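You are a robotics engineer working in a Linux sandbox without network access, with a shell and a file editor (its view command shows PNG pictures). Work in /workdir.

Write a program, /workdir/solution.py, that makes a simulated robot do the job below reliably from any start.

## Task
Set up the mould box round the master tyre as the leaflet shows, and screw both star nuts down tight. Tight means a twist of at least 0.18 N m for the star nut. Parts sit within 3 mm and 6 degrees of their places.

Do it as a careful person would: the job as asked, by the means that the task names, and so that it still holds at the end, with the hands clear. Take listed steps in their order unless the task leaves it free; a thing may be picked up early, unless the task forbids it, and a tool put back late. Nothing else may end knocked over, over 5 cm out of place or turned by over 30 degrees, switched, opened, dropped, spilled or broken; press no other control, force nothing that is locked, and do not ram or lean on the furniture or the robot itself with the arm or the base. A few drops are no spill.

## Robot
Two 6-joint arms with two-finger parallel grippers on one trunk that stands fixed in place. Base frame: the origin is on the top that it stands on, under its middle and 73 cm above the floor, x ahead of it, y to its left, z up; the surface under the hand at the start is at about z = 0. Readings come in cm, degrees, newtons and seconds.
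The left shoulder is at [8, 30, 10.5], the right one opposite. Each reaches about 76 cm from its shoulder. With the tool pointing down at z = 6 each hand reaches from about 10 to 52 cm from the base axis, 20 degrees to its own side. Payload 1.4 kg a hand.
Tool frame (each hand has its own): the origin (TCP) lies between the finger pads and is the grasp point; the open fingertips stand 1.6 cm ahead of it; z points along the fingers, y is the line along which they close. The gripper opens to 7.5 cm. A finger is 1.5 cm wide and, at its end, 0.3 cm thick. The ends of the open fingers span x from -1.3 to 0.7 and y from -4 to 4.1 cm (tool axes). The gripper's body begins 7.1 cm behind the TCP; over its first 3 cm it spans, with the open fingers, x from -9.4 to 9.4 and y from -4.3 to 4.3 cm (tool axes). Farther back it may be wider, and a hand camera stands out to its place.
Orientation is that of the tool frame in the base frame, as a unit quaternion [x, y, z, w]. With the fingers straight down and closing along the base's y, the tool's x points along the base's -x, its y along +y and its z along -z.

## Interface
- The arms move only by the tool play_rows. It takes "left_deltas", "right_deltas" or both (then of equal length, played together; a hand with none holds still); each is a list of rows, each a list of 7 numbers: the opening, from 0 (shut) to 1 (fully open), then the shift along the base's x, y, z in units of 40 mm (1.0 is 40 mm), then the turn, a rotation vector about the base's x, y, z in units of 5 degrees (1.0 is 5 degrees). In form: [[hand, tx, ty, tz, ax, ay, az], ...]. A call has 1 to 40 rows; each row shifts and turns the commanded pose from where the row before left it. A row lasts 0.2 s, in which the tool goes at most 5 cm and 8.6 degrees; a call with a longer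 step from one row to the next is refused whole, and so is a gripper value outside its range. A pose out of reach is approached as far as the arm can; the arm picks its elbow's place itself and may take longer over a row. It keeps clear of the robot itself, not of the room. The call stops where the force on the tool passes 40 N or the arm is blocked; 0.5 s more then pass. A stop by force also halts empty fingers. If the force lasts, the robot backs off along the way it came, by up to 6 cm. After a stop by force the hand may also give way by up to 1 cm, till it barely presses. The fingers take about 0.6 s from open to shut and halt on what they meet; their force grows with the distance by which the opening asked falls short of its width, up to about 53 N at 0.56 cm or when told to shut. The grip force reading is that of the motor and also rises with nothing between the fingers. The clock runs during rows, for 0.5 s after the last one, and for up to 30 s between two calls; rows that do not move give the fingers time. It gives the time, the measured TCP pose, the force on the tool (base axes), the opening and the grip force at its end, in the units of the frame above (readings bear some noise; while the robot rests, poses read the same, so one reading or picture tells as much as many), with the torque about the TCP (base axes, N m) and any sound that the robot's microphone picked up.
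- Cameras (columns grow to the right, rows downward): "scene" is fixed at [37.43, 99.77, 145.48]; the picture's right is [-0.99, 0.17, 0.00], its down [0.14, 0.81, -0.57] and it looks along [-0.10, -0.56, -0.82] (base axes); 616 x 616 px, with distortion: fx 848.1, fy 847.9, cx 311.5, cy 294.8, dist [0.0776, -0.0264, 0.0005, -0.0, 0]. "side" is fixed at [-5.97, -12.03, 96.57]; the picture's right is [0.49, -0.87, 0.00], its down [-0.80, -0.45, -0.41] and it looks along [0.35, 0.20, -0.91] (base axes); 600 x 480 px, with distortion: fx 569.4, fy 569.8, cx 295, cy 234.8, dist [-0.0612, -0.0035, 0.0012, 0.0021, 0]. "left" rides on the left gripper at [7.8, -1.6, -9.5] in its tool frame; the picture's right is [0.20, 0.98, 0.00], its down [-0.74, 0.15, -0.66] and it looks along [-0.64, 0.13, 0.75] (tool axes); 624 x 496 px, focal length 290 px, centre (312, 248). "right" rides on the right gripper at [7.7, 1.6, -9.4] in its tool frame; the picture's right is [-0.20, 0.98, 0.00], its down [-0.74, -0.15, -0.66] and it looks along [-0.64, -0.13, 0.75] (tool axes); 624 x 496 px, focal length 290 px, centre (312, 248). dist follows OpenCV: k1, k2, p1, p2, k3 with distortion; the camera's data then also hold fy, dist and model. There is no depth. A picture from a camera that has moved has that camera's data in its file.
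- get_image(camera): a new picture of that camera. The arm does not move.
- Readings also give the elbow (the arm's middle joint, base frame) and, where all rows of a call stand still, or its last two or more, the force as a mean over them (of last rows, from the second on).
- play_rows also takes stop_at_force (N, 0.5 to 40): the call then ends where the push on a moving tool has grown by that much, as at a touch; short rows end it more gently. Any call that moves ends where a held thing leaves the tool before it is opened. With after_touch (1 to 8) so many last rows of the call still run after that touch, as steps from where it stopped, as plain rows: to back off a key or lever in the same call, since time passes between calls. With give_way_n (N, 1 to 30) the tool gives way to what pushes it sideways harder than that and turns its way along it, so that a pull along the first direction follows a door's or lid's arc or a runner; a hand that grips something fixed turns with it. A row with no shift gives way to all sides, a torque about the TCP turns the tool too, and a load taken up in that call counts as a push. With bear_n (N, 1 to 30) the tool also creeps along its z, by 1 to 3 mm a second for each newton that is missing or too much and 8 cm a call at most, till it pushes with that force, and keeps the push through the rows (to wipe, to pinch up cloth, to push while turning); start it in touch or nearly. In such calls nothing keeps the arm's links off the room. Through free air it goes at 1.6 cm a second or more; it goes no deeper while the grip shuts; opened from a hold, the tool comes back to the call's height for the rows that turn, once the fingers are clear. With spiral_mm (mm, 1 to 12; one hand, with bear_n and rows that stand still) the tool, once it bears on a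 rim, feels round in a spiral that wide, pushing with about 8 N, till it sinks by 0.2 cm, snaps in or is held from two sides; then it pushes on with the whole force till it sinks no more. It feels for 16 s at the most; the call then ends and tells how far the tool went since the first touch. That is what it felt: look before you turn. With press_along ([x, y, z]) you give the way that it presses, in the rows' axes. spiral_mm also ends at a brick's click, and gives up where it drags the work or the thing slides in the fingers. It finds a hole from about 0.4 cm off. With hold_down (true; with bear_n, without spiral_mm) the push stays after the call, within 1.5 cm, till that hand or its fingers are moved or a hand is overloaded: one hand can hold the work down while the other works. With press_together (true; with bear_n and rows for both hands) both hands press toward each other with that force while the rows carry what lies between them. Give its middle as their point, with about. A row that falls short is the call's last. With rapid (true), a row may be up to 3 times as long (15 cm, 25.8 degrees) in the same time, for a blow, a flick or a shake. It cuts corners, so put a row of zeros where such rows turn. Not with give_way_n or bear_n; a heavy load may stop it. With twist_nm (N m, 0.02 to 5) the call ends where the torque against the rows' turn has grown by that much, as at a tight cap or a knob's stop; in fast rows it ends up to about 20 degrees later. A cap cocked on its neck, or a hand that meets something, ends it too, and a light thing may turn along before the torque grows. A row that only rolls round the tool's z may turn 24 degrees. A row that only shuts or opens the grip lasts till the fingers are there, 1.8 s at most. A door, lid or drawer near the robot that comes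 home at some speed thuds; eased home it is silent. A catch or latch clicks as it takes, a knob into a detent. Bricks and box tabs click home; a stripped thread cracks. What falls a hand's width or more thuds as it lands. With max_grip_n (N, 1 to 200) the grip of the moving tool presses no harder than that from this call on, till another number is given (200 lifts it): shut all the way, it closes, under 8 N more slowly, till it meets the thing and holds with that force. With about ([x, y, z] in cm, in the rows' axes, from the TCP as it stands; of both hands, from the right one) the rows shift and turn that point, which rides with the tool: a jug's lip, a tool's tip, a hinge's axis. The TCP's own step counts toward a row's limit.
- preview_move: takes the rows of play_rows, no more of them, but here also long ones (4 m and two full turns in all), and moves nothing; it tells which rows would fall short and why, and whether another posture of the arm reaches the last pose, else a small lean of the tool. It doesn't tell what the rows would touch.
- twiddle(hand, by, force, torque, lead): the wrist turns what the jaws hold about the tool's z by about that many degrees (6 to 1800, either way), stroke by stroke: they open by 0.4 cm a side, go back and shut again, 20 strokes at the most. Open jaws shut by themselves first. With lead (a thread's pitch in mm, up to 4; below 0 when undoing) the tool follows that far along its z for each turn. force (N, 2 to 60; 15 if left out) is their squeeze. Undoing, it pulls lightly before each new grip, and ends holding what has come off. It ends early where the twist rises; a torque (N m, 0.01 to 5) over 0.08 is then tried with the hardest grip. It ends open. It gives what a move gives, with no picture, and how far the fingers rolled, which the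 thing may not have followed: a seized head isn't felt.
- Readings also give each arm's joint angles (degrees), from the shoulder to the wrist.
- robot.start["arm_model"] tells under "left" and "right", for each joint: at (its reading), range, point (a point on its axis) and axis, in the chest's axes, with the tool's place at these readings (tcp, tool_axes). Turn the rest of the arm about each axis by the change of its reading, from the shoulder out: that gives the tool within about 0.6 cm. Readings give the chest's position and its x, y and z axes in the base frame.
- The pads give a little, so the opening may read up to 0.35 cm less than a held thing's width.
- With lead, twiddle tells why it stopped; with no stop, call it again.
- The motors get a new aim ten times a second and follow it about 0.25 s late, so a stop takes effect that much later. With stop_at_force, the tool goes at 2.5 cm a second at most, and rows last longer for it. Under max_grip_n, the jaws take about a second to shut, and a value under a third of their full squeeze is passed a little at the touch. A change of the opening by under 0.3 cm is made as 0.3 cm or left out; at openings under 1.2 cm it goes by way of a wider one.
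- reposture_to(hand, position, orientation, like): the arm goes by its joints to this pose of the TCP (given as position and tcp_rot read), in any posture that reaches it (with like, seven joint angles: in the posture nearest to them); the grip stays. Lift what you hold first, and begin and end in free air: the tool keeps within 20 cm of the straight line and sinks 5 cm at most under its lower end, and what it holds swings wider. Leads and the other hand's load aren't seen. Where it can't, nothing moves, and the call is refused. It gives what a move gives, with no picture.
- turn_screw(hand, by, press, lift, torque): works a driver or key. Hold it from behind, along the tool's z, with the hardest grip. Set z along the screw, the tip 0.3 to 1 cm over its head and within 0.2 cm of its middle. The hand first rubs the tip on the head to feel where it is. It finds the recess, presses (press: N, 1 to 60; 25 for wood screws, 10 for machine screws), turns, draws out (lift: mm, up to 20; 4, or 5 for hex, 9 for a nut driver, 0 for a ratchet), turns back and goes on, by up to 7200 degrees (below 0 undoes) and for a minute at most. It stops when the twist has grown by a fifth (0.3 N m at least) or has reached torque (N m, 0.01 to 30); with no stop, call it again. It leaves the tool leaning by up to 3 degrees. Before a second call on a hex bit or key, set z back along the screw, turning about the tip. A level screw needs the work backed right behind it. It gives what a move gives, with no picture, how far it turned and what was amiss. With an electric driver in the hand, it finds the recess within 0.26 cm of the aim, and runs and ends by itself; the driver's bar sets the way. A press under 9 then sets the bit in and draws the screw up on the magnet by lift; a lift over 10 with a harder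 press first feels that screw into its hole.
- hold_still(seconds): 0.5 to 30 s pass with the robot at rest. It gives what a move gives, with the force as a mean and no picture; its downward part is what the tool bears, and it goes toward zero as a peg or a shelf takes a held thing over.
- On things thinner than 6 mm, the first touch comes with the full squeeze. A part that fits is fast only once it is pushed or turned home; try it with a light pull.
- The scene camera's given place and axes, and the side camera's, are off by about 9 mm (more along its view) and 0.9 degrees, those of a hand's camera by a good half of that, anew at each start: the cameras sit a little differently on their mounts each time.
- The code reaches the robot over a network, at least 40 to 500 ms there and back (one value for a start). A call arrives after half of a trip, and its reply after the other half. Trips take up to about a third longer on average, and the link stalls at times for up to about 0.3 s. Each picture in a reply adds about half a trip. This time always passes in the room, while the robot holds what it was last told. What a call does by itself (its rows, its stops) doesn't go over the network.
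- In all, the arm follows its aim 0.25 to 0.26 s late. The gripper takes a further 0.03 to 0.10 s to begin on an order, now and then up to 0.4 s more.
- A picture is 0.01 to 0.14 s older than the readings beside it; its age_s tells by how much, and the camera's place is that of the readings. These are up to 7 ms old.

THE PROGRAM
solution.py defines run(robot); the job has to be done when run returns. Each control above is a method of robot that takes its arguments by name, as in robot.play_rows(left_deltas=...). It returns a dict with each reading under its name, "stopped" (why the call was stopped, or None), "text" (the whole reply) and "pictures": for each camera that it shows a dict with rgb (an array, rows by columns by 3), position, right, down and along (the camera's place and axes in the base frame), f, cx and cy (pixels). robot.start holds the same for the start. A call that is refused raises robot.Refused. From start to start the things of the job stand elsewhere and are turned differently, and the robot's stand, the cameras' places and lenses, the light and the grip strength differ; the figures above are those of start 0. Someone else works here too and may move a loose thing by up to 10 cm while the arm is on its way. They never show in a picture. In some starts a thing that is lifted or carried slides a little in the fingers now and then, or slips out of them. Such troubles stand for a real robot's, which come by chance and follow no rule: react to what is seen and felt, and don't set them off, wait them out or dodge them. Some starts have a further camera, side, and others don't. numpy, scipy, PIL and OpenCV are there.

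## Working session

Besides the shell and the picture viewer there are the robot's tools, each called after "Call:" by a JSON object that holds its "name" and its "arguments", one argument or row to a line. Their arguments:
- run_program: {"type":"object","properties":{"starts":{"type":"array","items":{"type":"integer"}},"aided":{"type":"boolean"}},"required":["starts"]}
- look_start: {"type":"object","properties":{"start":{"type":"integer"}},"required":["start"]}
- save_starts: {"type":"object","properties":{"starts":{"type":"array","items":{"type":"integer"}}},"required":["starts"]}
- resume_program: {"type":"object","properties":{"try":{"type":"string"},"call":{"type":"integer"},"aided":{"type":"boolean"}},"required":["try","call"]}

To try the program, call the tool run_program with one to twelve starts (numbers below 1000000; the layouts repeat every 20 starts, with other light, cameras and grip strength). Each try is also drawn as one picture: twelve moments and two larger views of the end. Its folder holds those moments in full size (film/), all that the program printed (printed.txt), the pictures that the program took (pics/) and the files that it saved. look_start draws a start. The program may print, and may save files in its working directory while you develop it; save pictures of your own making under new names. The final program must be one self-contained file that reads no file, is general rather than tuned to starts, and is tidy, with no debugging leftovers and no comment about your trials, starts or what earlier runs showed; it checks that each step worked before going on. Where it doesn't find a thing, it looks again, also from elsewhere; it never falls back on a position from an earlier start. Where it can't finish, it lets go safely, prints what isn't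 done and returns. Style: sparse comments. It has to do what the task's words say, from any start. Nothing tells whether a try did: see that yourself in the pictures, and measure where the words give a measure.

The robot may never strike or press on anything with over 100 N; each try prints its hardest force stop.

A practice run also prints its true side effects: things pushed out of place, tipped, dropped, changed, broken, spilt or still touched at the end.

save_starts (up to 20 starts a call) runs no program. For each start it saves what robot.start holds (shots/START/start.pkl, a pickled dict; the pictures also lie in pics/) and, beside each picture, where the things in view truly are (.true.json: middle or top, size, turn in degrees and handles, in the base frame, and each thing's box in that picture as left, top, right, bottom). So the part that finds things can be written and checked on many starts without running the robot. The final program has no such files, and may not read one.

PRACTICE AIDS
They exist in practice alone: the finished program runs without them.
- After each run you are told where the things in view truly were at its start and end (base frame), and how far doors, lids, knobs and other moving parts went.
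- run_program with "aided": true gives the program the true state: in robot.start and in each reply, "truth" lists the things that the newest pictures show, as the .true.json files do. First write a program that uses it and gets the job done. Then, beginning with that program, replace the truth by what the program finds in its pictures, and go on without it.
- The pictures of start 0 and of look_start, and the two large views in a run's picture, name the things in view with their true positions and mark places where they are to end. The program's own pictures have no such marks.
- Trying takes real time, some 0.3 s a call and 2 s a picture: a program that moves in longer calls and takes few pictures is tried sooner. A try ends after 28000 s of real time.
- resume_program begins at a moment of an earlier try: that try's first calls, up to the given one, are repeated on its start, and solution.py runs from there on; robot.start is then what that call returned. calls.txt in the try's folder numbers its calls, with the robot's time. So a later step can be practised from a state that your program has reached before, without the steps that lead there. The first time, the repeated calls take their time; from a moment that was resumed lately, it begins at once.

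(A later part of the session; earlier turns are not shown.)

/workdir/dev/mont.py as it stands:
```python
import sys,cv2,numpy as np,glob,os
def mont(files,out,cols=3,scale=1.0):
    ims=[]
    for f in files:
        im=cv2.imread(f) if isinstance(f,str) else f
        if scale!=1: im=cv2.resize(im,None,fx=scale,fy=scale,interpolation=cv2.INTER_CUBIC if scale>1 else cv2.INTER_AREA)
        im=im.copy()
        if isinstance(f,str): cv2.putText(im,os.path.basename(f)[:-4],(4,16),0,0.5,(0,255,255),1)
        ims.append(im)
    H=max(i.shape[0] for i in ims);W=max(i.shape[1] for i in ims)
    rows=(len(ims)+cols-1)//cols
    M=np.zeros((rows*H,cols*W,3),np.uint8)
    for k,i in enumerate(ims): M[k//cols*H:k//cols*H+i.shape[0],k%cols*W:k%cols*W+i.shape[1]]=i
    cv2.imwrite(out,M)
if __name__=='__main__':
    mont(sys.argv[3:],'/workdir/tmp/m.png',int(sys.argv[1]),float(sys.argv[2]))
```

View /workdir/tmp/m.png

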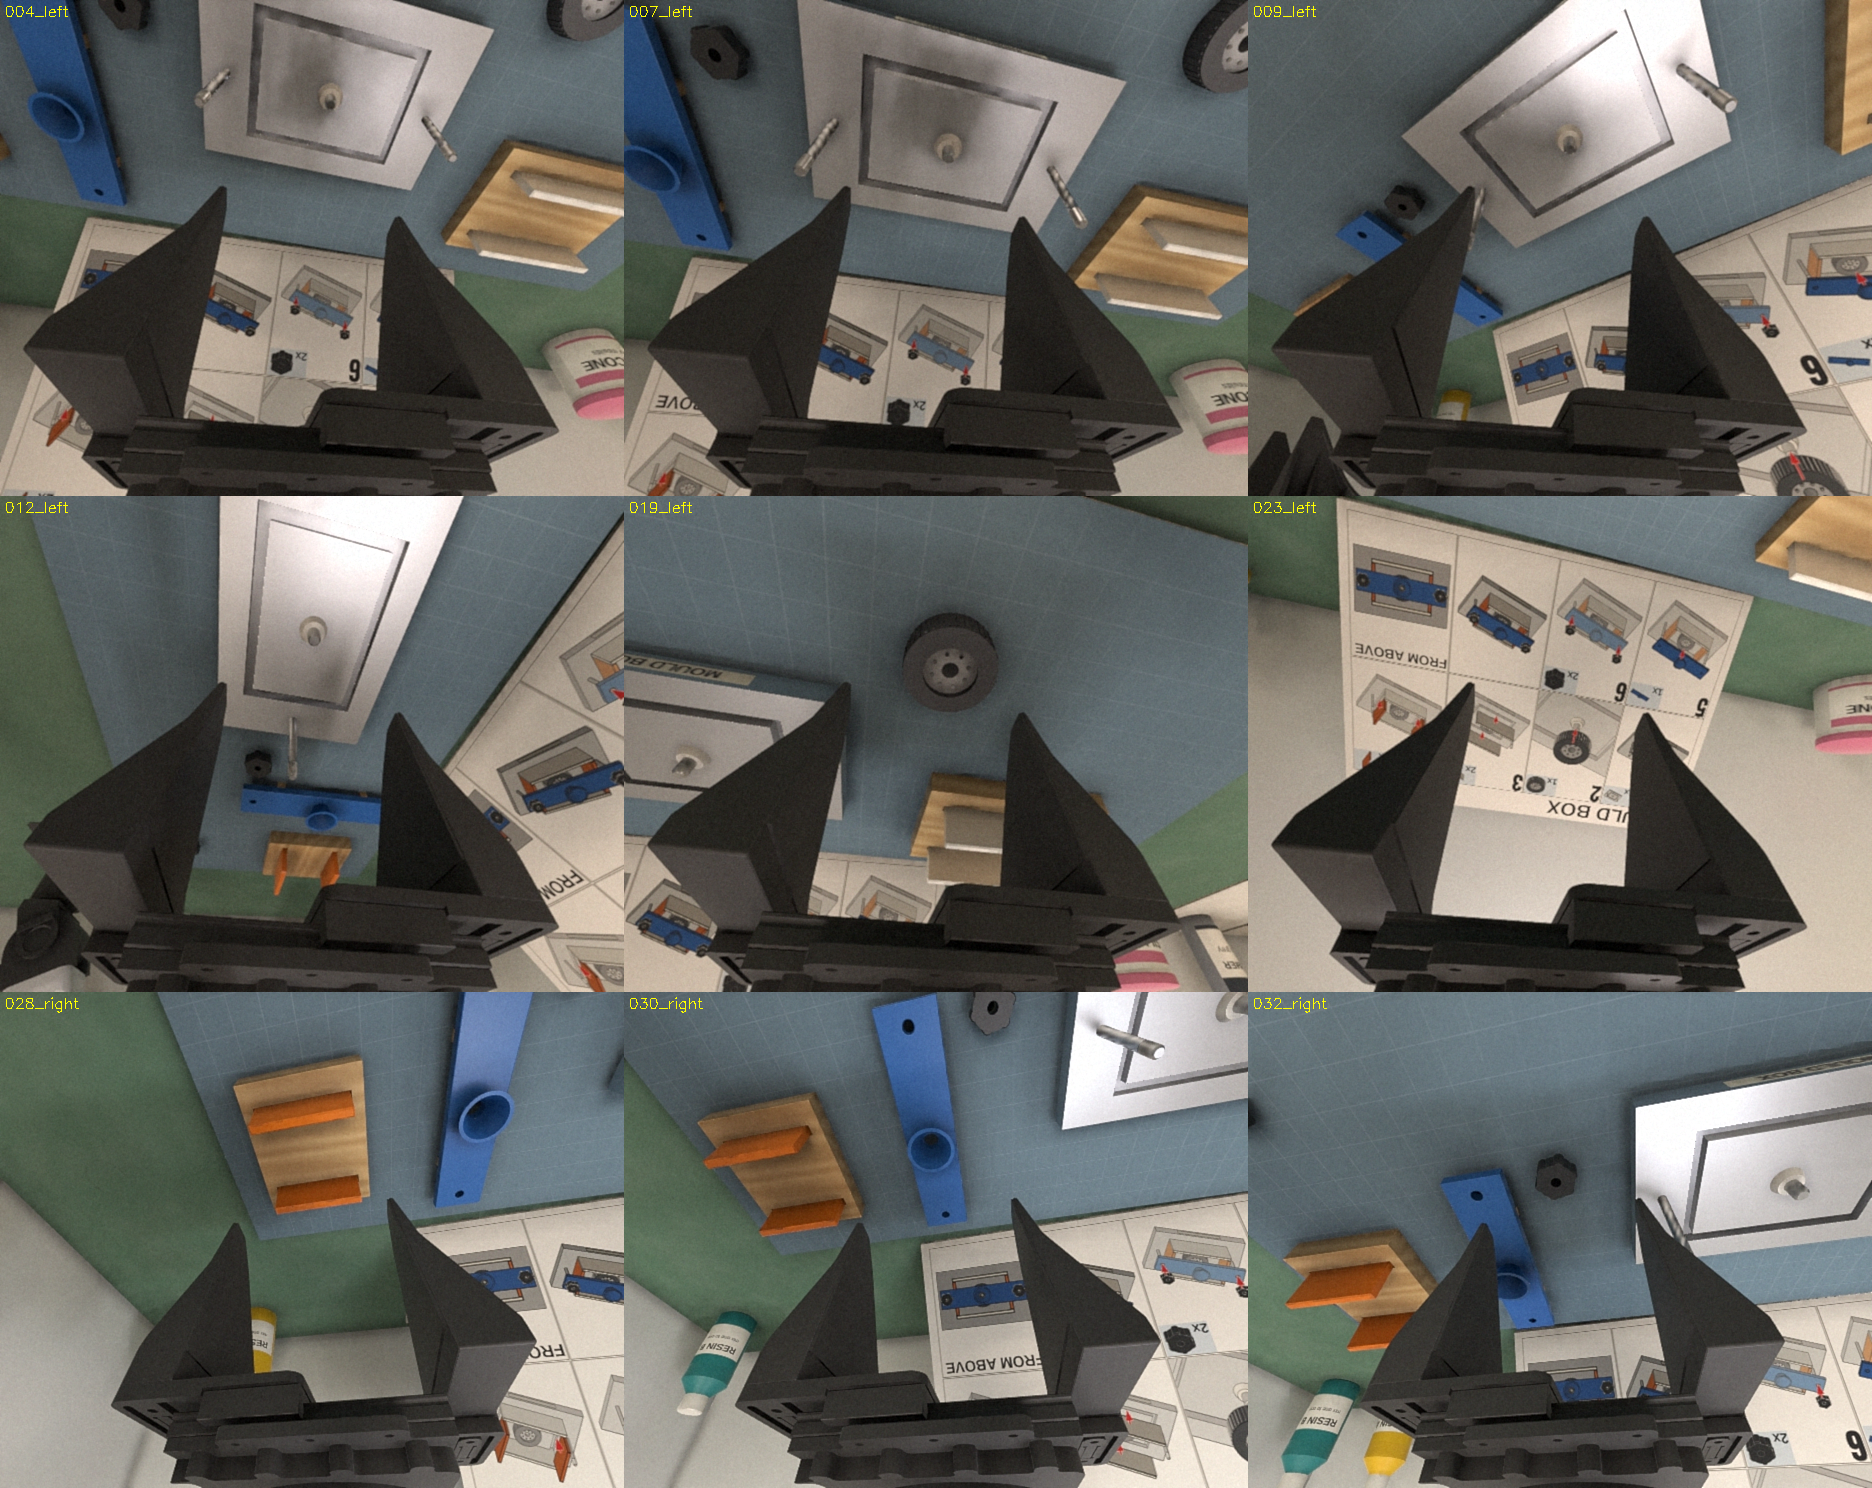

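```bash
cd /workdir; cat > dev/kin0.py <<'E'
import pickle, numpy as np
from scipy.spatial.transform import Rotation as Rot
np.set_printoptions(precision=3,suppress=True,linewidth=150)
def fk(m,q,chest):
    R=np.eye(3);t=np.zeros(3)
    for j in range(7):
        a=np.array(m['axis'][j]); 
        if not a.any(): continue
        a=a/np.linalg.norm(a);p=np.array(m['point'][j])
        Rj=Rot.from_rotvec(a*np.radians(q[j]-m['at'][j])).as_matrix()
        t=t+R@(p-Rj@p);R=R@Rj
    return R@np.array(m['tcp'])+t+chest, R@np.array(m['tool_axes']).T
if __name__=='__main__':
  for s in (0,5,8):
    d=pickle.load(open(f'shots/{s}/start.pkl','rb'))
    for h in('left','right'):
        m=d['arm_model'][h]
        q0=[0,0,0,90,90,90,0]
        R=np.eye(3);t=np.zeros(3)
        print(s,h)
        for j in range(7):
            a=np.array(m['axis'][j])
            if not a.any(): continue
            a=a/np.linalg.norm(a);p=np.array(m['point'][j])
            if s==0: print('  ',j,R@p+t,R@a,m['range'][j])
            Rj=Rot.from_rotvec(a*np.radians(q0[j]-m['at'][j])).as_matrix()
            t=t+R@(p-Rj@p);R=R@Rj
        p,R=fk(m,q0,np.zeros(3));print(p,R.ravel())
  d=pickle.load(open(f'shots/0/start.pkl','rb'))
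  for h,q,p in [('left',[44.2, 17.1, 0.0, 86.0, 77.0, 90.0, -45.5],[31.03,10.04,11.97]),('left',[15.8, -9.2, 0.0, 127.5, 61.3, 90.2, 15.7],[23.15,23.98,6.18]),('right',[55.5, 34.1, 0.0, 61.8, 84.1, 89.6, -33.9],[29.51,0.08,11.72])]:
    print(fk(d['arm_model'][h],q,np.array([0,0,10.5]))[0]-p)
E
python3 dev/kin0.py
```

```text
0 left
   0 [ 6.   30.   -4.09] [ 0.  0. -1.] [-148.0, 173.0]
   1 [ 8.    29.993  0.   ] [-0.  1.  0.] [-88.0, 118.0]
   3 [ 8.    29.995 26.398] [-0.  1.  0.] [2.0, 175.0]
   4 [32.505 29.997 32.4  ] [-0.  1.  0.] [-88.0, 88.0]
   5 [36.448 30.002 24.999] [ 1.  0. -0.] [2.0, 178.0]
   6 [32.5   29.996 21.468] [0. 0. 1.] [-118.0, 118.0]
[28.103 30.002  8.378] [-1. -0. -0. -0.  1. -0.  0. -0. -1.]
0 right
   0 [  6.   -30.    -4.09] [0. 0. 1.] [-148.0, 173.0]
   1 [  8.    -29.993   0.   ] [-0.  1.  0.] [-88.0, 118.0]
   3 [  7.995 -29.998  26.406] [-0.  1.  0.] [2.0, 175.0]
   4 [ 32.499 -30.     32.396] [-0.  1.  0.] [-88.0, 88.0]
   5 [ 36.454 -30.004  24.997] [-1. -0.  0.] [2.0, 178.0]
   6 [ 32.494 -30.003  21.472] [-0. -0. -1.] [-118.0, 118.0]
[ 28.1   -30.001   8.369] [-1.  0. -0. -0.  1. -0.  0.  0. -1.]
5 left
[28.099 29.998  8.373] [-1. -0.  0. -0.  1.  0. -0.  0. -1.]
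5 right
[ 28.095 -30.      8.371] [-1. -0. -0. -0.  1. -0.  0. -0. -1.]
8 left
[28.102 29.998  8.369] [-1.  0. -0.  0.  1.  0.  0.  0. -1.]
8 right
[ 28.095 -29.998   8.372] [-1. -0. -0. -0.  1.  0.  0.  0. -1.]
[ 0.001 -0.007  0.036]
[-0.014 -0.004 -0.01 ]
[0.015 0.027 0.045]
```

```bash
cd /workdir; cat > dev/kin.py <<'E'
import numpy as np
from scipy.spatial.transform import Rotation as Rot
def rx(a): return Rot.from_euler('x',a,degrees=True).as_matrix()
def ry(a): return Rot.from_euler('y',a,degrees=True).as_matrix()
def rz(a): return Rot.from_euler('z',a,degrees=True).as_matrix()
DOWN=np.diag([-1.,1,-1])
LO=np.array([-148,-88,2,-88,2,-118.]);HI=np.array([173,118,175,88,178,118.])
SG={'left':1,'right':-1}
def fk(h,q):
    s=SG[h]
    R=rz(-s*q[0]); p=np.array([6,30*s,10.5])+R@[2,0,0]
    R=R@ry(q[1]); p=p+R@[0,0,26.4]
    R=R@ry(q[2]-90); p=p+R@[24.5,0,6.0]
    R=R@ry(q[3]-90); p=p+R@[0,0,-7.4]
    R=R@rx(s*(q[4]-90))@rz(s*q[5]); p=p+R@[-4.4,0,-16.63]
    return p,R@DOWN
def ik(h,p,R):
    s=SG[h]; M=R@DOWN
    W=p-M@[-4.4,0,-16.63]-[6,30*s,10.5]
    a=np.degrees(np.arctan2(W[1],W[0])); N=rz(-a)@M
    phi=np.degrees(np.arctan2(N[0,2],N[2,2])); b=np.degrees(np.arcsin(np.clip(-N[1,2],-1,1))); c=np.degrees(np.arctan2(N[1,0],N[1,1]))
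    J=np.array([np.hypot(W[0],W[1])-2,0,W[2]])+ry(phi)@[0,0,7.4]
    L1,L2=26.4,np.hypot(24.5,6); d=np.hypot(J[0],J[2])
    if d>L1+L2-0.01: return None
    q1=np.degrees(np.arctan2(J[0],J[2])-np.arccos((L1**2+d*d-L2**2)/(2*L1*d)))
    e=180-np.degrees(np.arccos((L1**2+L2**2-d*d)/(2*L1*L2)))
    q2=e+np.degrees(np.arctan2(6,24.5))
    return np.array([-s*a,q1,q2,phi-q1-q2+180,90+s*b,s*c])
def margin(h,p,R):
    q=ik(h,np.asarray(p,float),R)
    if q is None: return -99
    m=np.minimum(q-LO,HI-q); m[2]=min(m[2],q[2]-25)
    return m.min()
def tool(yaw=0,tilt=0): return rz(yaw)@ry(-tilt)@DOWN
if __name__=='__main__':
    np.set_printoptions(precision=2,suppress=True,linewidth=200)
    for h,q,p in [('left',[44.2, 17.1, 86.0, 77.0, 90.0, -45.5],[31.03,10.04,11.97]),('left',[39.5, 3.9, 81.8, 66.6, 111.0, 33.9],[35.82,10.18,21.92]),('right',[55.5, 34.1, 61.8, 84.1, 89.6, -33.9],[29.51,0.08,11.72])]:
        P,R=fk(h,q); print(P-p,ik(h,P,R)-q)
    tilts=[-15,0,10,20,30,40,50]
    for px,py in [(31.2,0.3),(31.2,10.3),(36.2,-4.7),(36.2,0.3),(36.2,5.3),(36.2,15.3)]:
        print('plate',px,py,'tilts',tilts)
        def row(name,h,p,yaw): 
            r=np.array([min(margin(h,np.add(p,[0,0,dz]),tool(yaw,t)) for dz in(0,5.5)) for t in tilts]).round().astype(int)
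            if r.max()>0: print('   ',name,h,yaw,r)
        for k in(2.5,9):
            for yaw in(90,-90): row(f'long pick {k}','left',[px+k,py+22,6],yaw)
        for k in(-3.7,3.7):
            row(f'long place {k}','left',[px+k,py,7],-90); row(f'long place {k}','right',[px+k,py,7],90)
        for k in(2.5,9):
            for yaw in(90,-90): row(f'short pick {k}','right',[px+k,py-30.5,6],yaw)
            row(f'short pick {k}','left',[px+k,py-30.5,6],-90)
        for k in(-5.3,5.3):
            for h in('left','right'): row(f'short place {k}',h,[px,py+k,7],0)
E
python3 dev/kin.py
```

```text
[-0.   -0.    0.03] [-0.  0. -0.  0.  0.  0.]
[-0.01  0.   -0.04] [-0. -0.  0.  0.  0.  0.]
[0.02 0.02 0.04] [ 0.  0.  0. -0.  0. -0.]
plate 31.2 0.3 tilts [-15, 0, 10, 20, 30, 40, 50]
    long pick 2.5 left 90 [ 18  15  11   7   1  -7 -17]
    long pick 2.5 left -90 [10 14 17 18 19 18 15]
    long pick 9 left 90 [ 16  13   9   5  -1  -8 -16]
    long pick 9 left -90 [ 6 11 14 15 16 16 14]
    long place -3.7 left -90 [-15   4  16  27  37  49  46]
    long place -3.7 right 90 [-17   4  15  26  38  49  47]
    long place 3.7 left -90 [-99  -5   9  20  31  43  49]
    long place 3.7 right 90 [-99  -7   8  20  31  43  49]
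    short pick 2.5 right 90 [14 15 14 12  9  5 -2]
    short pick 2.5 right -90 [14 15 14 13 10  5 -1]
    short pick 9 right 90 [12 13 12 10  8  4 -2]
    short pick 9 right -90 [12 13 12 11  8  4 -2]
    short place -5.3 left 0 [-99 -10   4  14  24  33  43]
    short place -5.3 right 0 [-9  6 16 25 34 43 47]
    short place 5.3 left 0 [-8  7 16 25 34 43 48]
    short place 5.3 right 0 [-99 -13   3  13  23  32  42]
plate 31.2 10.3 tilts [-15, 0, 10, 20, 30, 40, 50]
    long pick 2.5 left 90 [13 15 15 14 12  9  3]
    long pick 2.5 left -90 [15 15 13 11  7  2 -6]
    long pick 9 left 90 [10 12 13 12 10  7  2]
    long pick 9 left -90 [13 13 11  9  5  0 -6]
    long place -3.7 left -90 [ 0 11 18 25 32 38 39]
    long place -3.7 right 90 [-99 -99  -3  19  35  50  62]
    long place 3.7 left -90 [-4  8 15 21 28 34 40]
    long place 3.7 right 90 [-99 -99 -99  -2  26  42  56]
    short pick 2.5 right 90 [ 8 14 17 20 21 22 20]
    short pick 2.5 right -90 [ 19  15  11   4  -3 -11 -20]
    short pick 2.5 left -90 [-99 -99 -99 -99 -99  16  41]
    short pick 9 right 90 [ 4 11 14 16 18 19 18]
    short pick 9 right -90 [ 17  12   8   3  -3 -11 -20]
    short pick 9 left -90 [-99 -99 -99 -99 -99 -99  15]
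    short place -5.3 left 0 [-9  6 16 25 34 43 47]
    short place -5.3 right 0 [-99 -10   4  14  24  33  43]
    short place 5.3 left 0 [-3 11 20 29 38 39 30]
    short place 5.3 right 0 [-99 -99 -99 -99 -99   4  23]
plate 36.2 -4.7 tilts [-15, 0, 10, 20, 30, 40, 50]
    long pick 2.5 left 90 [ 19  13   8   2  -6 -14 -24]
    long pick 2.5 left -90 [ 3 11 15 19 22 24 25]
    long pick 9 left 90 [ 14   7   2  -5 -14 -24 -99]
    long pick 9 left -90 [-6  3  8 12 15 18 20]
    long place -3.7 left -90 [-99 -99   5  20  33  46  54]
    long place -3.7 right 90 [-11   5  15  24  33  42  47]
    long place 3.7 left -90 [-99 -99 -99   5  23  37  50]
    long place 3.7 right 90 [-99  -6   6  16  25  34  44]
    short pick 2.5 right 90 [ 16  14  11   8   3  -3 -11]
    short pick 2.5 right -90 [ 9 13 14 15 14 13  9]
    short pick 9 right 90 [ 11   8   6   2  -2  -9 -17]
    short pick 9 right -90 [3 7 8 9 9 8 5]
    short place -5.3 left 0 [-99 -99 -99 -99  11  26  39]
    short place -5.3 right 0 [-14   5  16  27  38  50  44]
    short place 5.3 left 0 [-99  -8   7  19  31  42  49]
    short place 5.3 right 0 [-99 -12   5  18  29  41  48]
plate 36.2 0.3 tilts [-15, 0, 10, 20, 30, 40, 50]
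    long pick 2.5 left 90 [ 17  13  10   6   0  -7 -15]
    long pick 2.5 left -90 [ 7 12 15 16 17 17 14]
    long pick 9 left 90 [ 12   8   5   0  -6 -13 -23]
    long pick 9 left -90 [ 1  6  8 10 11 11 10]
    long place -3.7 left -90 [-99  -1  12  23  34  45  50]
    long place -3.7 right 90 [-99  -2  11  23  34  45  51]
    long place 3.7 left -90 [-99 -99  -2  13  25  37  47]
    long place 3.7 right 90 [-99 -99  -3  13  25  37  47]
    short pick 2.5 right 90 [13 13 13 11  8  4 -2]
    short pick 2.5 right -90 [13 13 13 11  9  5 -1]
    short pick 9 right 90 [ 7  8  7  6  3  0 -6]
    short pick 9 right -90 [ 7  8  8  6  4  0 -6]
    short place -5.3 left 0 [-99 -99 -99  10  23  35  46]
    short place -5.3 right 0 [-99   0  13  24  35  46  52]
    short place 5.3 left 0 [-24   1  13  24  35  47  52]
    short place 5.3 right 0 [-99 -99 -99   9  22  34  46]
plate 36.2 5.3 tilts [-15, 0, 10, 20, 30, 40, 50]
    long pick 2.5 left 90 [14 14 12  9  6  1 -6]
    long pick 2.5 left -90 [11 13 14 13 12  9  4]
    long pick 9 left 90 [  9   8   7   4   1  -4 -12]
    long pick 9 left -90 [5 7 8 8 7 4 0]
    long place -3.7 left -90 [-9  6 15 24 32 41 46]
    long place -3.7 right 90 [-99 -99   3  19  33  46  54]
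    long place 3.7 left -90 [-99  -5   7  16  25  34  43]
    long place 3.7 right 90 [-99 -99 -99   2  22  37  50]
    short pick 2.5 right 90 [10 13 14 15 14 12  8]
    short pick 2.5 right -90 [ 15  14  11   8   3  -3 -10]
    short pick 9 right 90 [3 7 8 9 9 7 4]
    short pick 9 right -90 [ 10   8   6   3  -2  -8 -16]
    short place -5.3 left 0 [-99  -9   6  19  30  42  49]
    short place -5.3 right 0 [-99  -9   6  19  30  42  49]
    short place 5.3 left 0 [-14   5  17  28  39  50  43]
    short place 5.3 right 0 [-99 -99 -99 -99   9  25  38]
plate 36.2 15.3 tilts [-15, 0, 10, 20, 30, 40, 50]
    long pick 2.5 left 90 [ 8 12 15 16 17 16 14]
    long pick 2.5 left -90 [ 17  14  10   6   1  -6 -14]
    long pick 9 left 90 [ 1  6  8 10 11 11  9]
    long pick 9 left -90 [ 12   8   5   0  -5 -12 -22]
    long place -3.7 left -90 [ 3 11 16 21 25 28 31]
    long place -3.7 right 90 [-99 -99 -99 -99  15  40  57]
    long place 3.7 left -90 [-3  6 11 16 20 24 27]
    long place 3.7 right 90 [-99 -99 -99 -99 -99   8  35]
    short pick 2.5 right 90 [ 1 10 15 19 24 27 30]
    short pick 2.5 right -90 [ 17  10   5   0  -8 -18 -28]
    short pick 2.5 left -90 [-99 -99 -99 -99 -99  21  42]
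    short pick 9 right 90 [-10   1   7  12  17  20  24]
    short pick 9 right -90 [ 14   7   0  -8 -18 -33 -99]
    short pick 9 left -90 [-99 -99 -99 -99 -99 -99  11]
    short place -5.3 left 0 [-14   5  16  27  38  50  44]
    short place -5.3 right 0 [-99 -99 -99 -99  11  26  39]
    short place 5.3 left 0 [-8  9 20 31 43 40 31]
```

Call:
{"name": "save_starts", "arguments": {
  "starts": [20,21,22,23,24,25,26,27,28,29,30,31,32,33,34,35,36,37,38,39]
}}

```text
shots/20: start.pkl, pics/000_scene.true.json, pics/000_right.true.json, pics/000_left.true.json, pics/000_side.true.json
shots/21: start.pkl, pics/000_scene.true.json, pics/000_right.true.json, pics/000_left.true.json, pics/000_side.true.json
shots/22: start.pkl, pics/000_scene.true.json, pics/000_right.true.json, pics/000_left.true.json, pics/000_side.true.json
shots/23: start.pkl, pics/000_scene.true.json, pics/000_right.true.json, pics/000_left.true.json, pics/000_side.true.json
shots/24: start.pkl, pics/000_scene.true.json, pics/000_right.true.json, pics/000_left.true.json, pics/000_side.true.json
shots/25: start.pkl, pics/000_scene.true.json, pics/000_right.true.json, pics/000_left.true.json, pics/000_side.true.json
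shots/26: start.pkl, pics/000_scene.true.json, pics/000_right.true.json, pics/000_left.true.json, pics/000_side.true.json
shots/27: start.pkl, pics/000_scene.true.json, pics/000_right.true.json, pics/000_left.true.json, pics/000_side.true.json
shots/28: start.pkl, pics/000_scene.true.json, pics/000_right.true.json, pics/000_left.true.json, pics/000_side.true.json
shots/29: start.pkl, pics/000_scene.true.json, pics/000_right.true.json, pics/000_left.true.json, pics/000_side.true.json
shots/30: start.pkl, pics/000_scene.true.json, pics/000_right.true.json, pics/000_left.true.json, pics/000_side.true.json
shots/31: start.pkl, pics/000_scene.true.json, pics/000_right.true.json, pics/000_left.true.json, pics/000_side.true.json
shots/32: start.pkl, pics/000_scene.true.json, pics/000_right.true.json, pics/000_left.true.json, pics/000_side.true.json
shots/33: start.pkl, pics/000_scene.true.json, pics/000_right.true.json, pics/000_left.true.json, pics/000_side.true.json
shots/34: start.pkl, pics/000_scene.true.json, pics/000_right.true.json, pics/000_left.true.json, pics/000_side.true.json
shots/35: start.pkl, pics/000_scene.true.json, pics/000_right.true.json, pics/000_left.true.json, pics/000_side.true.json
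shots/36: start.pkl, pics/000_scene.true.json, pics/000_right.true.json, pics/000_left.true.json, pics/000_side.true.json
shots/37: start.pkl, pics/000_scene.true.json, pics/000_right.true.json, pics/000_left.true.json, pics/000_side.true.json
shots/38: start.pkl, pics/000_scene.true.json, pics/000_right.true.json, pics/000_left.true.json, pics/000_side.true.json
shots/39: start.pkl, pics/000_scene.true.json, pics/000_right.true.json, pics/000_left.true.json, pics/000_side.true.json
```

```bash
cd /workdir; python3 - <<'E'
import pickle, json, numpy as np
for s in range(20,40):
    d=pickle.load(open(f'shots/{s}/start.pkl','rb'))
    T={}
    for c in d['pictures']:
        for th in json.load(open(f'shots/{s}/pics/000_{c}.true.json'))['things']:
            T[(th['name'],tuple(th['centre']))]=th
    out=[]
    for n in ['mould base plate','master tyre','pouring bar','star nut']:
        for k,th in T.items():
            if k[0]==n: out.append(f"{n.split()[-1]} {th['centre']} y{th['yaw']:.0f} t{th['tilt']}")
    print(s,' | '.join(out), len(d['pictures']),np.round(d['pictures']['scene']['position']),d['pictures']['left']['f'],d['pictures']['left']['rgb'].shape[0])
E
```

```text
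20 plate [31.2, 10.3, 4.9] y-90 t0 | tyre [22.5, 24.4, 1.8] y23 t0 | bar [36.2, -8.2, 3.1] y0 t0 | nut [29.0, -3.2, 1.7] y-19 t0 | nut [21.9, -19.9, 1.7] y-81 t0 4 [ 42.  77. 112.] 290.4 496
21 plate [36.2, 0.3, 4.9] y-90 t0 | tyre [23.0, -3.6, 1.8] y174 t0 | bar [37.4, -15.7, 2.8] y4 t25 | nut [25.0, -26.0, 1.7] y33 t0 | nut [29.7, -35.3, 1.7] y14 t0 4 [-18.  51.  64.] 290.4 496
22 plate [36.2, 15.3, 4.9] y-90 t0 | tyre [23.4, 11.7, 1.8] y-150 t0 | bar [41.2, -3.2, 3.1] y0 t0 | nut [27.0, -5.9, 1.7] y120 t0 | nut [27.9, -11.9, 1.7] y47 t0 4 [-8.  1. 63.] 290.4 496
23 plate [31.2, 0.3, 4.9] y-90 t0 | tyre [21.0, 11.9, 1.8] y-7 t0 | bar [36.2, -18.2, 3.1] y0 t0 | nut [42.8, -39.5, 0.8] y92 t0 | nut [48.7, -27.8, 0.8] y-162 t0 4 [-33.  81.  87.] 290.4 496
24 plate [31.2, 5.3, 4.9] y-90 t0 | tyre [25.5, 19.3, 1.8] y70 t0 | bar [31.6, -11.5, 2.8] y176 t21 | nut [23.8, -34.7, 0.8] y-18 t0 | nut [21.5, -29.5, 1.7] y-128 t0 4 [ 15.  99. 144.] 290.4 496
25 plate [36.2, 5.3, 4.9] y-90 t0 | tyre [23.3, 0.8, 1.8] y48 t0 | bar [37.3, -13.2, 3.1] y34 t6 | nut [27.9, -32.2, 1.7] y-170 t0 | nut [51.9, -28.0, 1.7] y-124 t0 4 [-7. 48. 84.] 290.4 496
26 plate [36.2, 15.3, 4.9] y-90 t0 | tyre [23.0, 18.6, 1.8] y74 t0 | bar [31.8, -2.5, 2.8] y171 t4 | nut [47.4, -24.4, 1.2] y175 t90 | nut [24.8, -24.4, 0.8] y41 t0 4 [ 10. 125. 128.] 290.4 496
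27 plate [36.2, 15.3, 4.9] y-90 t0 | tyre [22.0, 22.0, 1.8] y156 t0 | bar [41.2, -3.2, 3.1] y0 t0 | nut [34.1, 3.3, 1.7] y-171 t0 | nut [45.7, -22.6, 1.7] y-1 t0 4 [ 31.  94. 105.] 290.4 496
28 plate [31.2, 10.3, 4.9] y-90 t0 | tyre [18.1, 15.5, 1.8] y-17 t0 | bar [28.9, -29.4, 1.9] y171 t11 | nut [20.0, 9.0, 1.7] y105 t0 | nut [31.5, -1.1, 1.7] y7 t0 4 [-10.  65.  71.] 290.4 496
29 plate [31.2, 5.3, 4.9] y-90 t0 | tyre [22.6, 22.2, 1.8] y124 t0 | bar [36.2, -13.2, 3.1] y0 t0 | nut [16.8, 1.9, 1.7] y-162 t0 | nut [17.1, -25.7, 1.7] y81 t0 4 [-31.  81.  90.] 290.4 496
30 plate [36.2, -4.7, 4.9] y-90 t0 | tyre [32.4, 9.1, 1.8] y165 t0 | bar [29.9, -24.5, 2.2] y-114 t0 | nut [49.5, -38.6, 1.7] y-144 t0 | nut [50.8, -32.8, 1.7] y-101 t0 4 [-7. -1. 64.] 290.4 496
31 plate [36.2, 5.3, 4.9] y-90 t0 | tyre [26.2, 27.9, 1.8] y-143 t0 | bar [38.7, -8.4, 2.6] y-9 t15 | nut [49.6, -23.8, 1.7] y65 t0 | nut [44.5, -31.6, 1.7] y102 t0 4 [23. 56. 84.] 290.4 496
32 plate [36.2, 5.3, 4.9] y-90 t0 | tyre [24.6, 28.0, 1.8] y-29 t0 | bar [33.9, -19.7, 2.2] y-86 t0 | nut [37.5, -32.0, 1.7] y-44 t0 | nut [49.9, -29.2, 1.7] y128 t0 4 [  9.  93. 150.] 290.4 496
33 plate [36.2, 5.3, 4.9] y-90 t0 | tyre [23.9, 15.1, 1.8] y-90 t0 | bar [28.0, -10.4, 2.2] y-168 t0 | nut [28.5, -19.5, 1.7] y-64 t0 | nut [28.1, -29.0, 1.7] y-86 t0 4 [-29.  57. 109.] 290.4 496
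34 plate [36.2, 5.3, 4.9] y-90 t0 | tyre [47.3, 36.9, 1.8] y89 t0 | bar [41.2, -13.2, 3.1] y0 t0 | nut [24.5, -28.9, 1.7] y127 t0 | nut [53.1, -25.2, 1.0] y78 t16 4 [ 35.  99. 152.] 290.4 496
35 plate [36.2, 15.3, 4.9] y-90 t0 | tyre [25.0, 29.3, 1.8] y-86 t0 | bar [29.7, -6.4, 2.7] y-179 t3 | nut [29.5, -21.0, 1.7] y-71 t0 | nut [30.2, 2.7, 1.7] y-165 t0 4 [-19.  85. 101.] 290.4 496
36 plate [36.2, 15.3, 4.9] y-90 t0 | tyre [22.4, 15.3, 1.8] y21 t0 | bar [41.2, -3.2, 3.1] y0 t0 | nut [22.6, -11.0, 1.7] y-76 t0 | nut [28.6, -1.8, 1.7] y27 t0 4 [-21.  62.  68.] 290.4 496
37 plate [31.2, 5.3, 4.9] y-90 t0 | tyre [27.2, 21.6, 1.8] y-134 t0 | bar [29.1, -12.0, 2.9] y172 t5 | nut [51.5, -18.7, 0.8] y-3 t180 | nut [21.0, -24.2, 1.7] y-109 t0 4 [ 43.  72. 110.] 290.4 496
38 plate [31.2, 0.3, 4.9] y-90 t0 | tyre [29.4, 29.0, 1.8] y-3 t0 | bar [20.2, -26.8, 2.2] y-72 t0 | nut [44.3, -33.4, 1.7] y-156 t0 | nut [37.3, -22.9, 1.7] y-88 t0 4 [11. 61. 75.] 290.4 496
39 plate [36.2, 5.3, 4.9] y-90 t0 | tyre [22.1, 21.2, 1.8] y-102 t0 | bar [35.4, -7.5, 2.2] y1 t0 | nut [39.3, -32.4, 1.7] y65 t0 | nut [53.1, -25.5, 1.0] y-73 t16 4 [ 34.  74. 114.] 290.4 496
```

```bash
cd /workdir; cat > dev/base0.py <<'E'
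import sys; sys.path.insert(0,'/workdir/dev')
import numpy as np, pickle
from kin import *
class Arm:
    def __init__(s,robot,h,log):
        s.r=robot;s.h=h;s.log=log;s.g=1.0
        s.read(robot.start); s.cp=s.p.copy(); s.cR=s.R.copy()
    def read(s,r):
        s.last=r;s.p=np.array(r[s.h+'_position']);s.R=Rot.from_quat(r[s.h+'_tcp_rot']).as_matrix();s.q=np.delete(r[s.h+'_joint angles'],2)
    def rows(s,rows,**k):
        r=s.r.play_rows(**{s.h+'_deltas':[list(map(float,x)) for x in rows]},**k); s.read(r)
        if r['stopped']: print('STOPPED',r['stopped'])
        return r
    def go(s,p,R,g=None,step=3.5,**k):
        if g is not None: s.g=g
        m=margin(s.h,p,R)
        if m<0.5: print('unreachable',s.h,p,m); return None
        d=np.array(p,float)-s.cp; w=Rot.from_matrix(R@s.cR.T).as_rotvec(degrees=True)
        n=int(max(1,np.ceil(np.linalg.norm(d)/step),np.ceil(np.linalg.norm(w)/7)))
        r=s.rows([[s.g,*(d/n/4),*(w/n/5)]]*n,**k)
        s.cp=np.array(p,float);s.cR=R
        if np.linalg.norm(s.p-p)>1: print('short',s.h,p,s.p); s.cp=s.p.copy(); s.cR=s.R.copy()
        return r
    def pic(s,tag=''):
        r=s.r.get_image(camera=s.h); P=r['pictures'][s.h]
        s.log.append(dict(P,h=s.h,tag=tag,p=s.p,R=s.R,q=s.q,cp=s.cp,cR=s.cR,w=s.last[s.h+'_gripper_width'],F=s.last[s.h+'_force'],T=s.last[s.h+'_wrist_torque'],truth=r.get('truth')))
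        return P
E
cat > solution.py <<'E'
import sys; sys.path.insert(0,'/workdir/dev')
from base0 import *
def run(robot):
    log=[]; L=Arm(robot,'left',log); R=Arm(robot,'right',log)
    c=np.array([t['centre'] for t in robot.start['truth'] if t['name']=='mould base plate'][0]); c[2]=0
    rng=np.random.default_rng(1)
    for A,s in((L,1),(R,-1)):
        A.pic('start')
        A.go([34,28*s,18],tool(0,10)); 
        n=0
        while n<26:
            yaw=-s*rng.uniform(-30,110); tilt=rng.uniform(-10,35); roll=rng.uniform(-15,15)
            Rt=rz(yaw)@ry(-tilt)@rx(roll)@DOWN
            ax=Rt@np.array([-0.64,0.13*s,0.75]); top=Rt@np.array([-0.3,0.05*s,0.95])
            cam=c+[*rng.uniform(-3,3,2),2.5]-top*rng.uniform(19,28)
            p=cam-Rt@np.array([7.8,-1.6*s,-9.5])
            if p[2]<13 or p[0]>c[0]+5 or margin(A.h,p,Rt)<3 or (Rt@[7.8,0,-9.5]+p)[2]<14: continue
            if min(margin(A.h,A.cp+(p-A.cp)*t,Rot.from_rotvec(Rot.from_matrix(Rt@A.cR.T).as_rotvec()*t).as_matrix()@A.cR) for t in np.linspace(0,1,8))<1: continue
            A.go(p,Rt); A.pic('cal'); n+=1
        p=c+[2,2*s,13]; Rt=tool(-30*s,15)
        A.go(p,Rt); A.pic('fine')
        if s==1:
          for ax in range(3):
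            for d in [1]*6+[-1]*8:
                p=p+np.eye(3)[ax]*0.08*d
                A.go(p,Rt); A.pic('fine')
        A.go(c+[7,6*s,20],tool(0,45))
        for g in(1,0.75,0.5,0.25,0.1,0,1):
            A.g=g; A.rows([[g,0,0,0,0,0,0]]); A.pic('finger')
        A.go([34,28*s,18],tool(0,10)); A.go([25,36*s,16],tool(0,0))
    pickle.dump(dict(log=log,c=c),open('log.pkl','wb'))
E
```

```text
(no output)
```

Call:
{"name": "run_program", "arguments": {
  "starts": [3,25],
  "aided": true
}}

```text
start 3: the program ran to its end; ended at 209 s after 230 calls; force stops 0; side effects: none; picture: runs/005_start3/film.png
truly, at the start (base frame, cm): master tyre middle [21.0, 11.9, 1.8], turned -7.0 degrees; long mould wall middle [33.7, 22.3, 3.3], turned -90.0 degrees; short mould wall middle [33.7, -30.2, 3.3], turned -90.0 degrees; long mould wall middle [40.2, 22.3, 3.3], turned -90.0 degrees; short mould wall middle [40.2, -30.2, 3.3], turned -90.0 degrees; pouring bar middle [36.2, -18.2, 3.1], turned 0.0 degrees; star nut middle [42.8, -39.5, 0.8], turned 92.0 degrees; star nut middle [48.7, -27.8, 0.8], turned -162.0 degrees; yellow resin bottle middle [62.7, -42.7, 6.3], turned -98.0 degrees; silicone tub middle [59.7, 49.3, 5.0], turned -76.0 degrees; teal resin bottle middle [59.7, -52.2, 6.3], turned -118.0 degrees; mould leaflet middle [57.7, 3.5, 13.3], turned -91.0 degrees; mould project board middle [31.2, 0.3, 1.4], turned -90.0 degrees; mould base plate middle [31.2, 0.3, 4.9], turned -90.0 degrees; primer can middle [61.7, 67.3, 7.9], turned -105.0 degrees
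truly, at the end (base frame, cm): master tyre middle [21.0, 11.9, 1.8], turned -7.0 degrees; long mould wall middle [33.7, 22.3, 3.3], turned -90.0 degrees; short mould wall middle [33.7, -30.2, 3.3], turned -90.0 degrees; long mould wall middle [40.2, 22.3, 3.3], turned -90.0 degrees; short mould wall middle [40.2, -30.2, 3.3], turned -90.0 degrees; pouring bar middle [36.2, -18.2, 3.1], turned 0.0 degrees; star nut middle [42.8, -39.5, 0.8], turned 92.0 degrees; star nut middle [48.7, -27.8, 0.8], turned -162.0 degrees; silicone tub middle [59.7, 49.3, 5.0], turned -76.0 degrees; mould base plate middle [31.2, 0.3, 4.9], turned -90.0 degrees; mould project board middle [31.2, 0.3, 1.4], turned -90.0 degrees; teal resin bottle middle [59.7, -52.2, 6.3], turned -118.0 degrees; yellow resin bottle middle [62.7, -42.7, 6.3], turned -98.0 degrees

start 25: the program ran to its end; ended at 216 s after 230 calls; force stops 0; side effects: none; picture: runs/005_start25/film.png
truly, at the start (base frame, cm): master tyre middle [23.3, 0.8, 1.8], turned 48.0 degrees; long mould wall middle [38.7, 27.3, 3.3], turned -90.0 degrees; short mould wall middle [38.7, -25.2, 3.3], turned -90.0 degrees; long mould wall middle [45.2, 27.3, 3.3], turned -90.0 degrees; short mould wall middle [45.2, -25.2, 3.3], turned -90.0 degrees; pouring bar middle [37.3, -13.2, 3.1], turned 34.0 degrees; star nut middle [27.9, -32.2, 1.7], turned -170.0 degrees; star nut middle [51.9, -28.0, 1.7], turned -124.0 degrees; mould base plate middle [36.2, 5.3, 4.9], turned -90.0 degrees; mould project board middle [36.2, 5.3, 1.4], turned -90.0 degrees; yellow resin bottle middle [67.7, -37.7, 6.3], turned -98.0 degrees; teal resin bottle middle [64.7, -47.2, 6.3], turned -118.0 degrees;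 mould leaflet middle [62.2, 5.3, 13.3], turned -90.0 degrees; silicone tub middle [64.7, 54.3, 5.0], turned -76.0 degrees
truly, at the end (base frame, cm): master tyre middle [23.3, 0.8, 1.8], turned 48.0 degrees; long mould wall middle [38.7, 27.3, 3.3], turned -90.0 degrees; short mould wall middle [38.7, -25.2, 3.3], turned -90.0 degrees; long mould wall middle [45.2, 27.3, 3.3], turned -90.0 degrees; short mould wall middle [45.2, -25.2, 3.3], turned -90.0 degrees; pouring bar middle [37.3, -13.2, 3.1], turned 34.0 degrees; star nut middle [27.9, -32.2, 1.7], turned -170.0 degrees; star nut middle [51.9, -28.0, 1.7], turned -124.0 degrees; mould base plate middle [36.2, 5.3, 4.9], turned -90.0 degrees; mould project board middle [36.2, 5.3, 1.4], turned -90.0 degrees; teal resin bottle middle [64.7, -47.2, 6.3], turned -118.0 degrees; yellow resin bottle middle [67.7, -37.7, 6.3], turned -98.0 degrees; silicone tub middle [64.7, 54.3, 5.0], turned -76.0 degrees
```

```bash
cd /workdir; df -h . | tail -1; python3 - <<'E'
import sys; sys.path.insert(0,'dev')
import pickle,cv2,numpy as np
from mont import mont
D=pickle.load(open('runs/005_start25/log.pkl','rb'))
L=[e for e in D['log'] if e['tag']=='cal']
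ims=[e['rgb'][:330,:,::-1] for e in L[0:52:4]][:12]
mont(ims,'tmp/m.png',3,1)
F=[e for e in D['log'] if e['tag']=='fine' and e['h']=='left']
for e in F: print(np.round(e['cp']-F[0]['cp'],2),np.round(e['p']-F[0]['cp'],2),e['F'])
E
```

```text
/dev/vda        252G  2.0G   80G   3% /
[0. 0. 0.] [0.   0.04 0.26] [-5.5, 3.6, -3.2]
[0.08 0.   0.  ] [ 0.11 -0.06  0.32] [-1.8, 1.2, -1.4]
[0.16 0.   0.  ] [ 0.11 -0.07  0.32] [-2.4, 1.7, -0.4]
[0.24 0.   0.  ] [ 0.18 -0.06  0.29] [-2.8, 0.6, -1.6]
[0.32 0.   0.  ] [ 0.29 -0.11  0.27] [-2.3, 1.0, -0.6]
[0.4 0.  0. ] [ 0.37 -0.09  0.23] [-2.6, 0.3, -0.7]
[0.48 0.   0.  ] [ 0.44 -0.1   0.24] [-2.0, 0.3, -0.5]
[0.4 0.  0. ] [ 0.44 -0.1   0.24] [-2.1, 1.0, -0.4]
[0.32 0.   0.  ] [ 0.39 -0.1   0.26] [0.6, -0.7, 0.0]
[0.24 0.   0.  ] [ 0.36 -0.14  0.25] [0.5, -1.0, 0.8]
[0.16 0.   0.  ] [ 0.3  -0.11  0.19] [2.5, -1.4, 1.3]
[0.08 0.   0.  ] [ 0.19 -0.15  0.12] [6.2, -4.2, 3.6]
[0. 0. 0.] [ 0.1  -0.03  0.03] [1.7, -1.1, 1.8]
[-0.08  0.    0.  ] [ 0.08 -0.1   0.06] [2.1, -0.5, 0.4]
[-0.16  0.    0.  ] [-0.05 -0.06  0.01] [2.2, -0.4, 1.0]
[-0.16  0.08  0.  ] [-0.13  0.03 -0.02] [2.4, -0.4, 0.7]
[-0.16  0.16  0.  ] [-0.09  0.1  -0.02] [2.5, -2.1, 1.3]
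[-0.16  0.24  0.  ] [-0.15  0.2  -0.02] [-1.6, 0.8, -1.5]
[-0.16  0.32  0.  ] [-0.16  0.21  0.03] [2.0, -1.4, 1.1]
[-0.16  0.4   0.  ] [-0.16  0.22  0.06] [6.0, -3.8, 2.0]
[-0.16  0.48  0.  ] [-0.08  0.37  0.  ] [2.9, -0.7, 1.5]
[-0.16  0.4   0.  ] [-0.09  0.33  0.03] [-0.1, -0.3, -0.6]
[-0.16  0.32  0.  ] [-0.15  0.28  0.05] [1.4, -0.3, 0.5]
[-0.16  0.24  0.  ] [-0.18  0.24  0.06] [-1.1, 1.6, -2.6]
[-0.16  0.16  0.  ] [-0.18  0.24  0.06] [-1.0, 0.6, -0.8]
[-0.16  0.08  0.  ] [-0.09  0.09  0.27] [4.6, -2.0, 2.0]
[-0.16  0.    0.  ] [-0.07  0.09  0.27] [-1.6, 2.5, -1.0]
[-0.16 -0.08  0.  ] [-0.1  -0.04  0.22] [-1.7, 1.9, -0.7]
[-0.16 -0.16  0.  ] [-0.1  -0.05  0.24] [-1.2, 1.2, -1.9]
[-0.16 -0.16  0.08] [-0.06 -0.11  0.36] [-1.2, 2.2, -2.9]
[-0.16 -0.16  0.16] [-0.06 -0.12  0.34] [-1.1, 0.4, -1.5]
[-0.16 -0.16  0.24] [-0.07 -0.09  0.38] [-2.0, 1.1, -1.4]
[-0.16 -0.16  0.32] [-0.07 -0.05  0.5 ] [-1.2, 1.5, -1.6]
[-0.16 -0.16  0.4 ] [-0.08 -0.07  0.63] [-1.7, 1.5, -1.4]
[-0.16 -0.16  0.48] [-0.13 -0.11  0.64] [-0.8, 1.3, -1.3]
[-0.16 -0.16  0.4 ] [-0.12 -0.17  0.61] [-4.9, 3.9, -3.8]
[-0.16 -0.16  0.32] [-0.11 -0.16  0.61] [-1.2, 0.8, -1.2]
[-0.16 -0.16  0.24] [-0.08 -0.19  0.62] [1.3, 0.1, 1.9]
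[-0.16 -0.16  0.16] [-0.09 -0.15  0.5 ] [3.9, -2.9, 1.9]
[-0.16 -0.16  0.08] [-0.11 -0.16  0.48] [1.5, -0.9, -0.3]
[-0.16 -0.16  0.  ] [-0.05 -0.19  0.37] [1.8, 0.6, 1.2]
[-0.16 -0.16 -0.08] [-0.09 -0.16  0.17] [1.3, -1.8, 1.2]
[-0.16 -0.16 -0.16] [-0.08 -0.2   0.12] [0.5, -0.7, 1.0]
```

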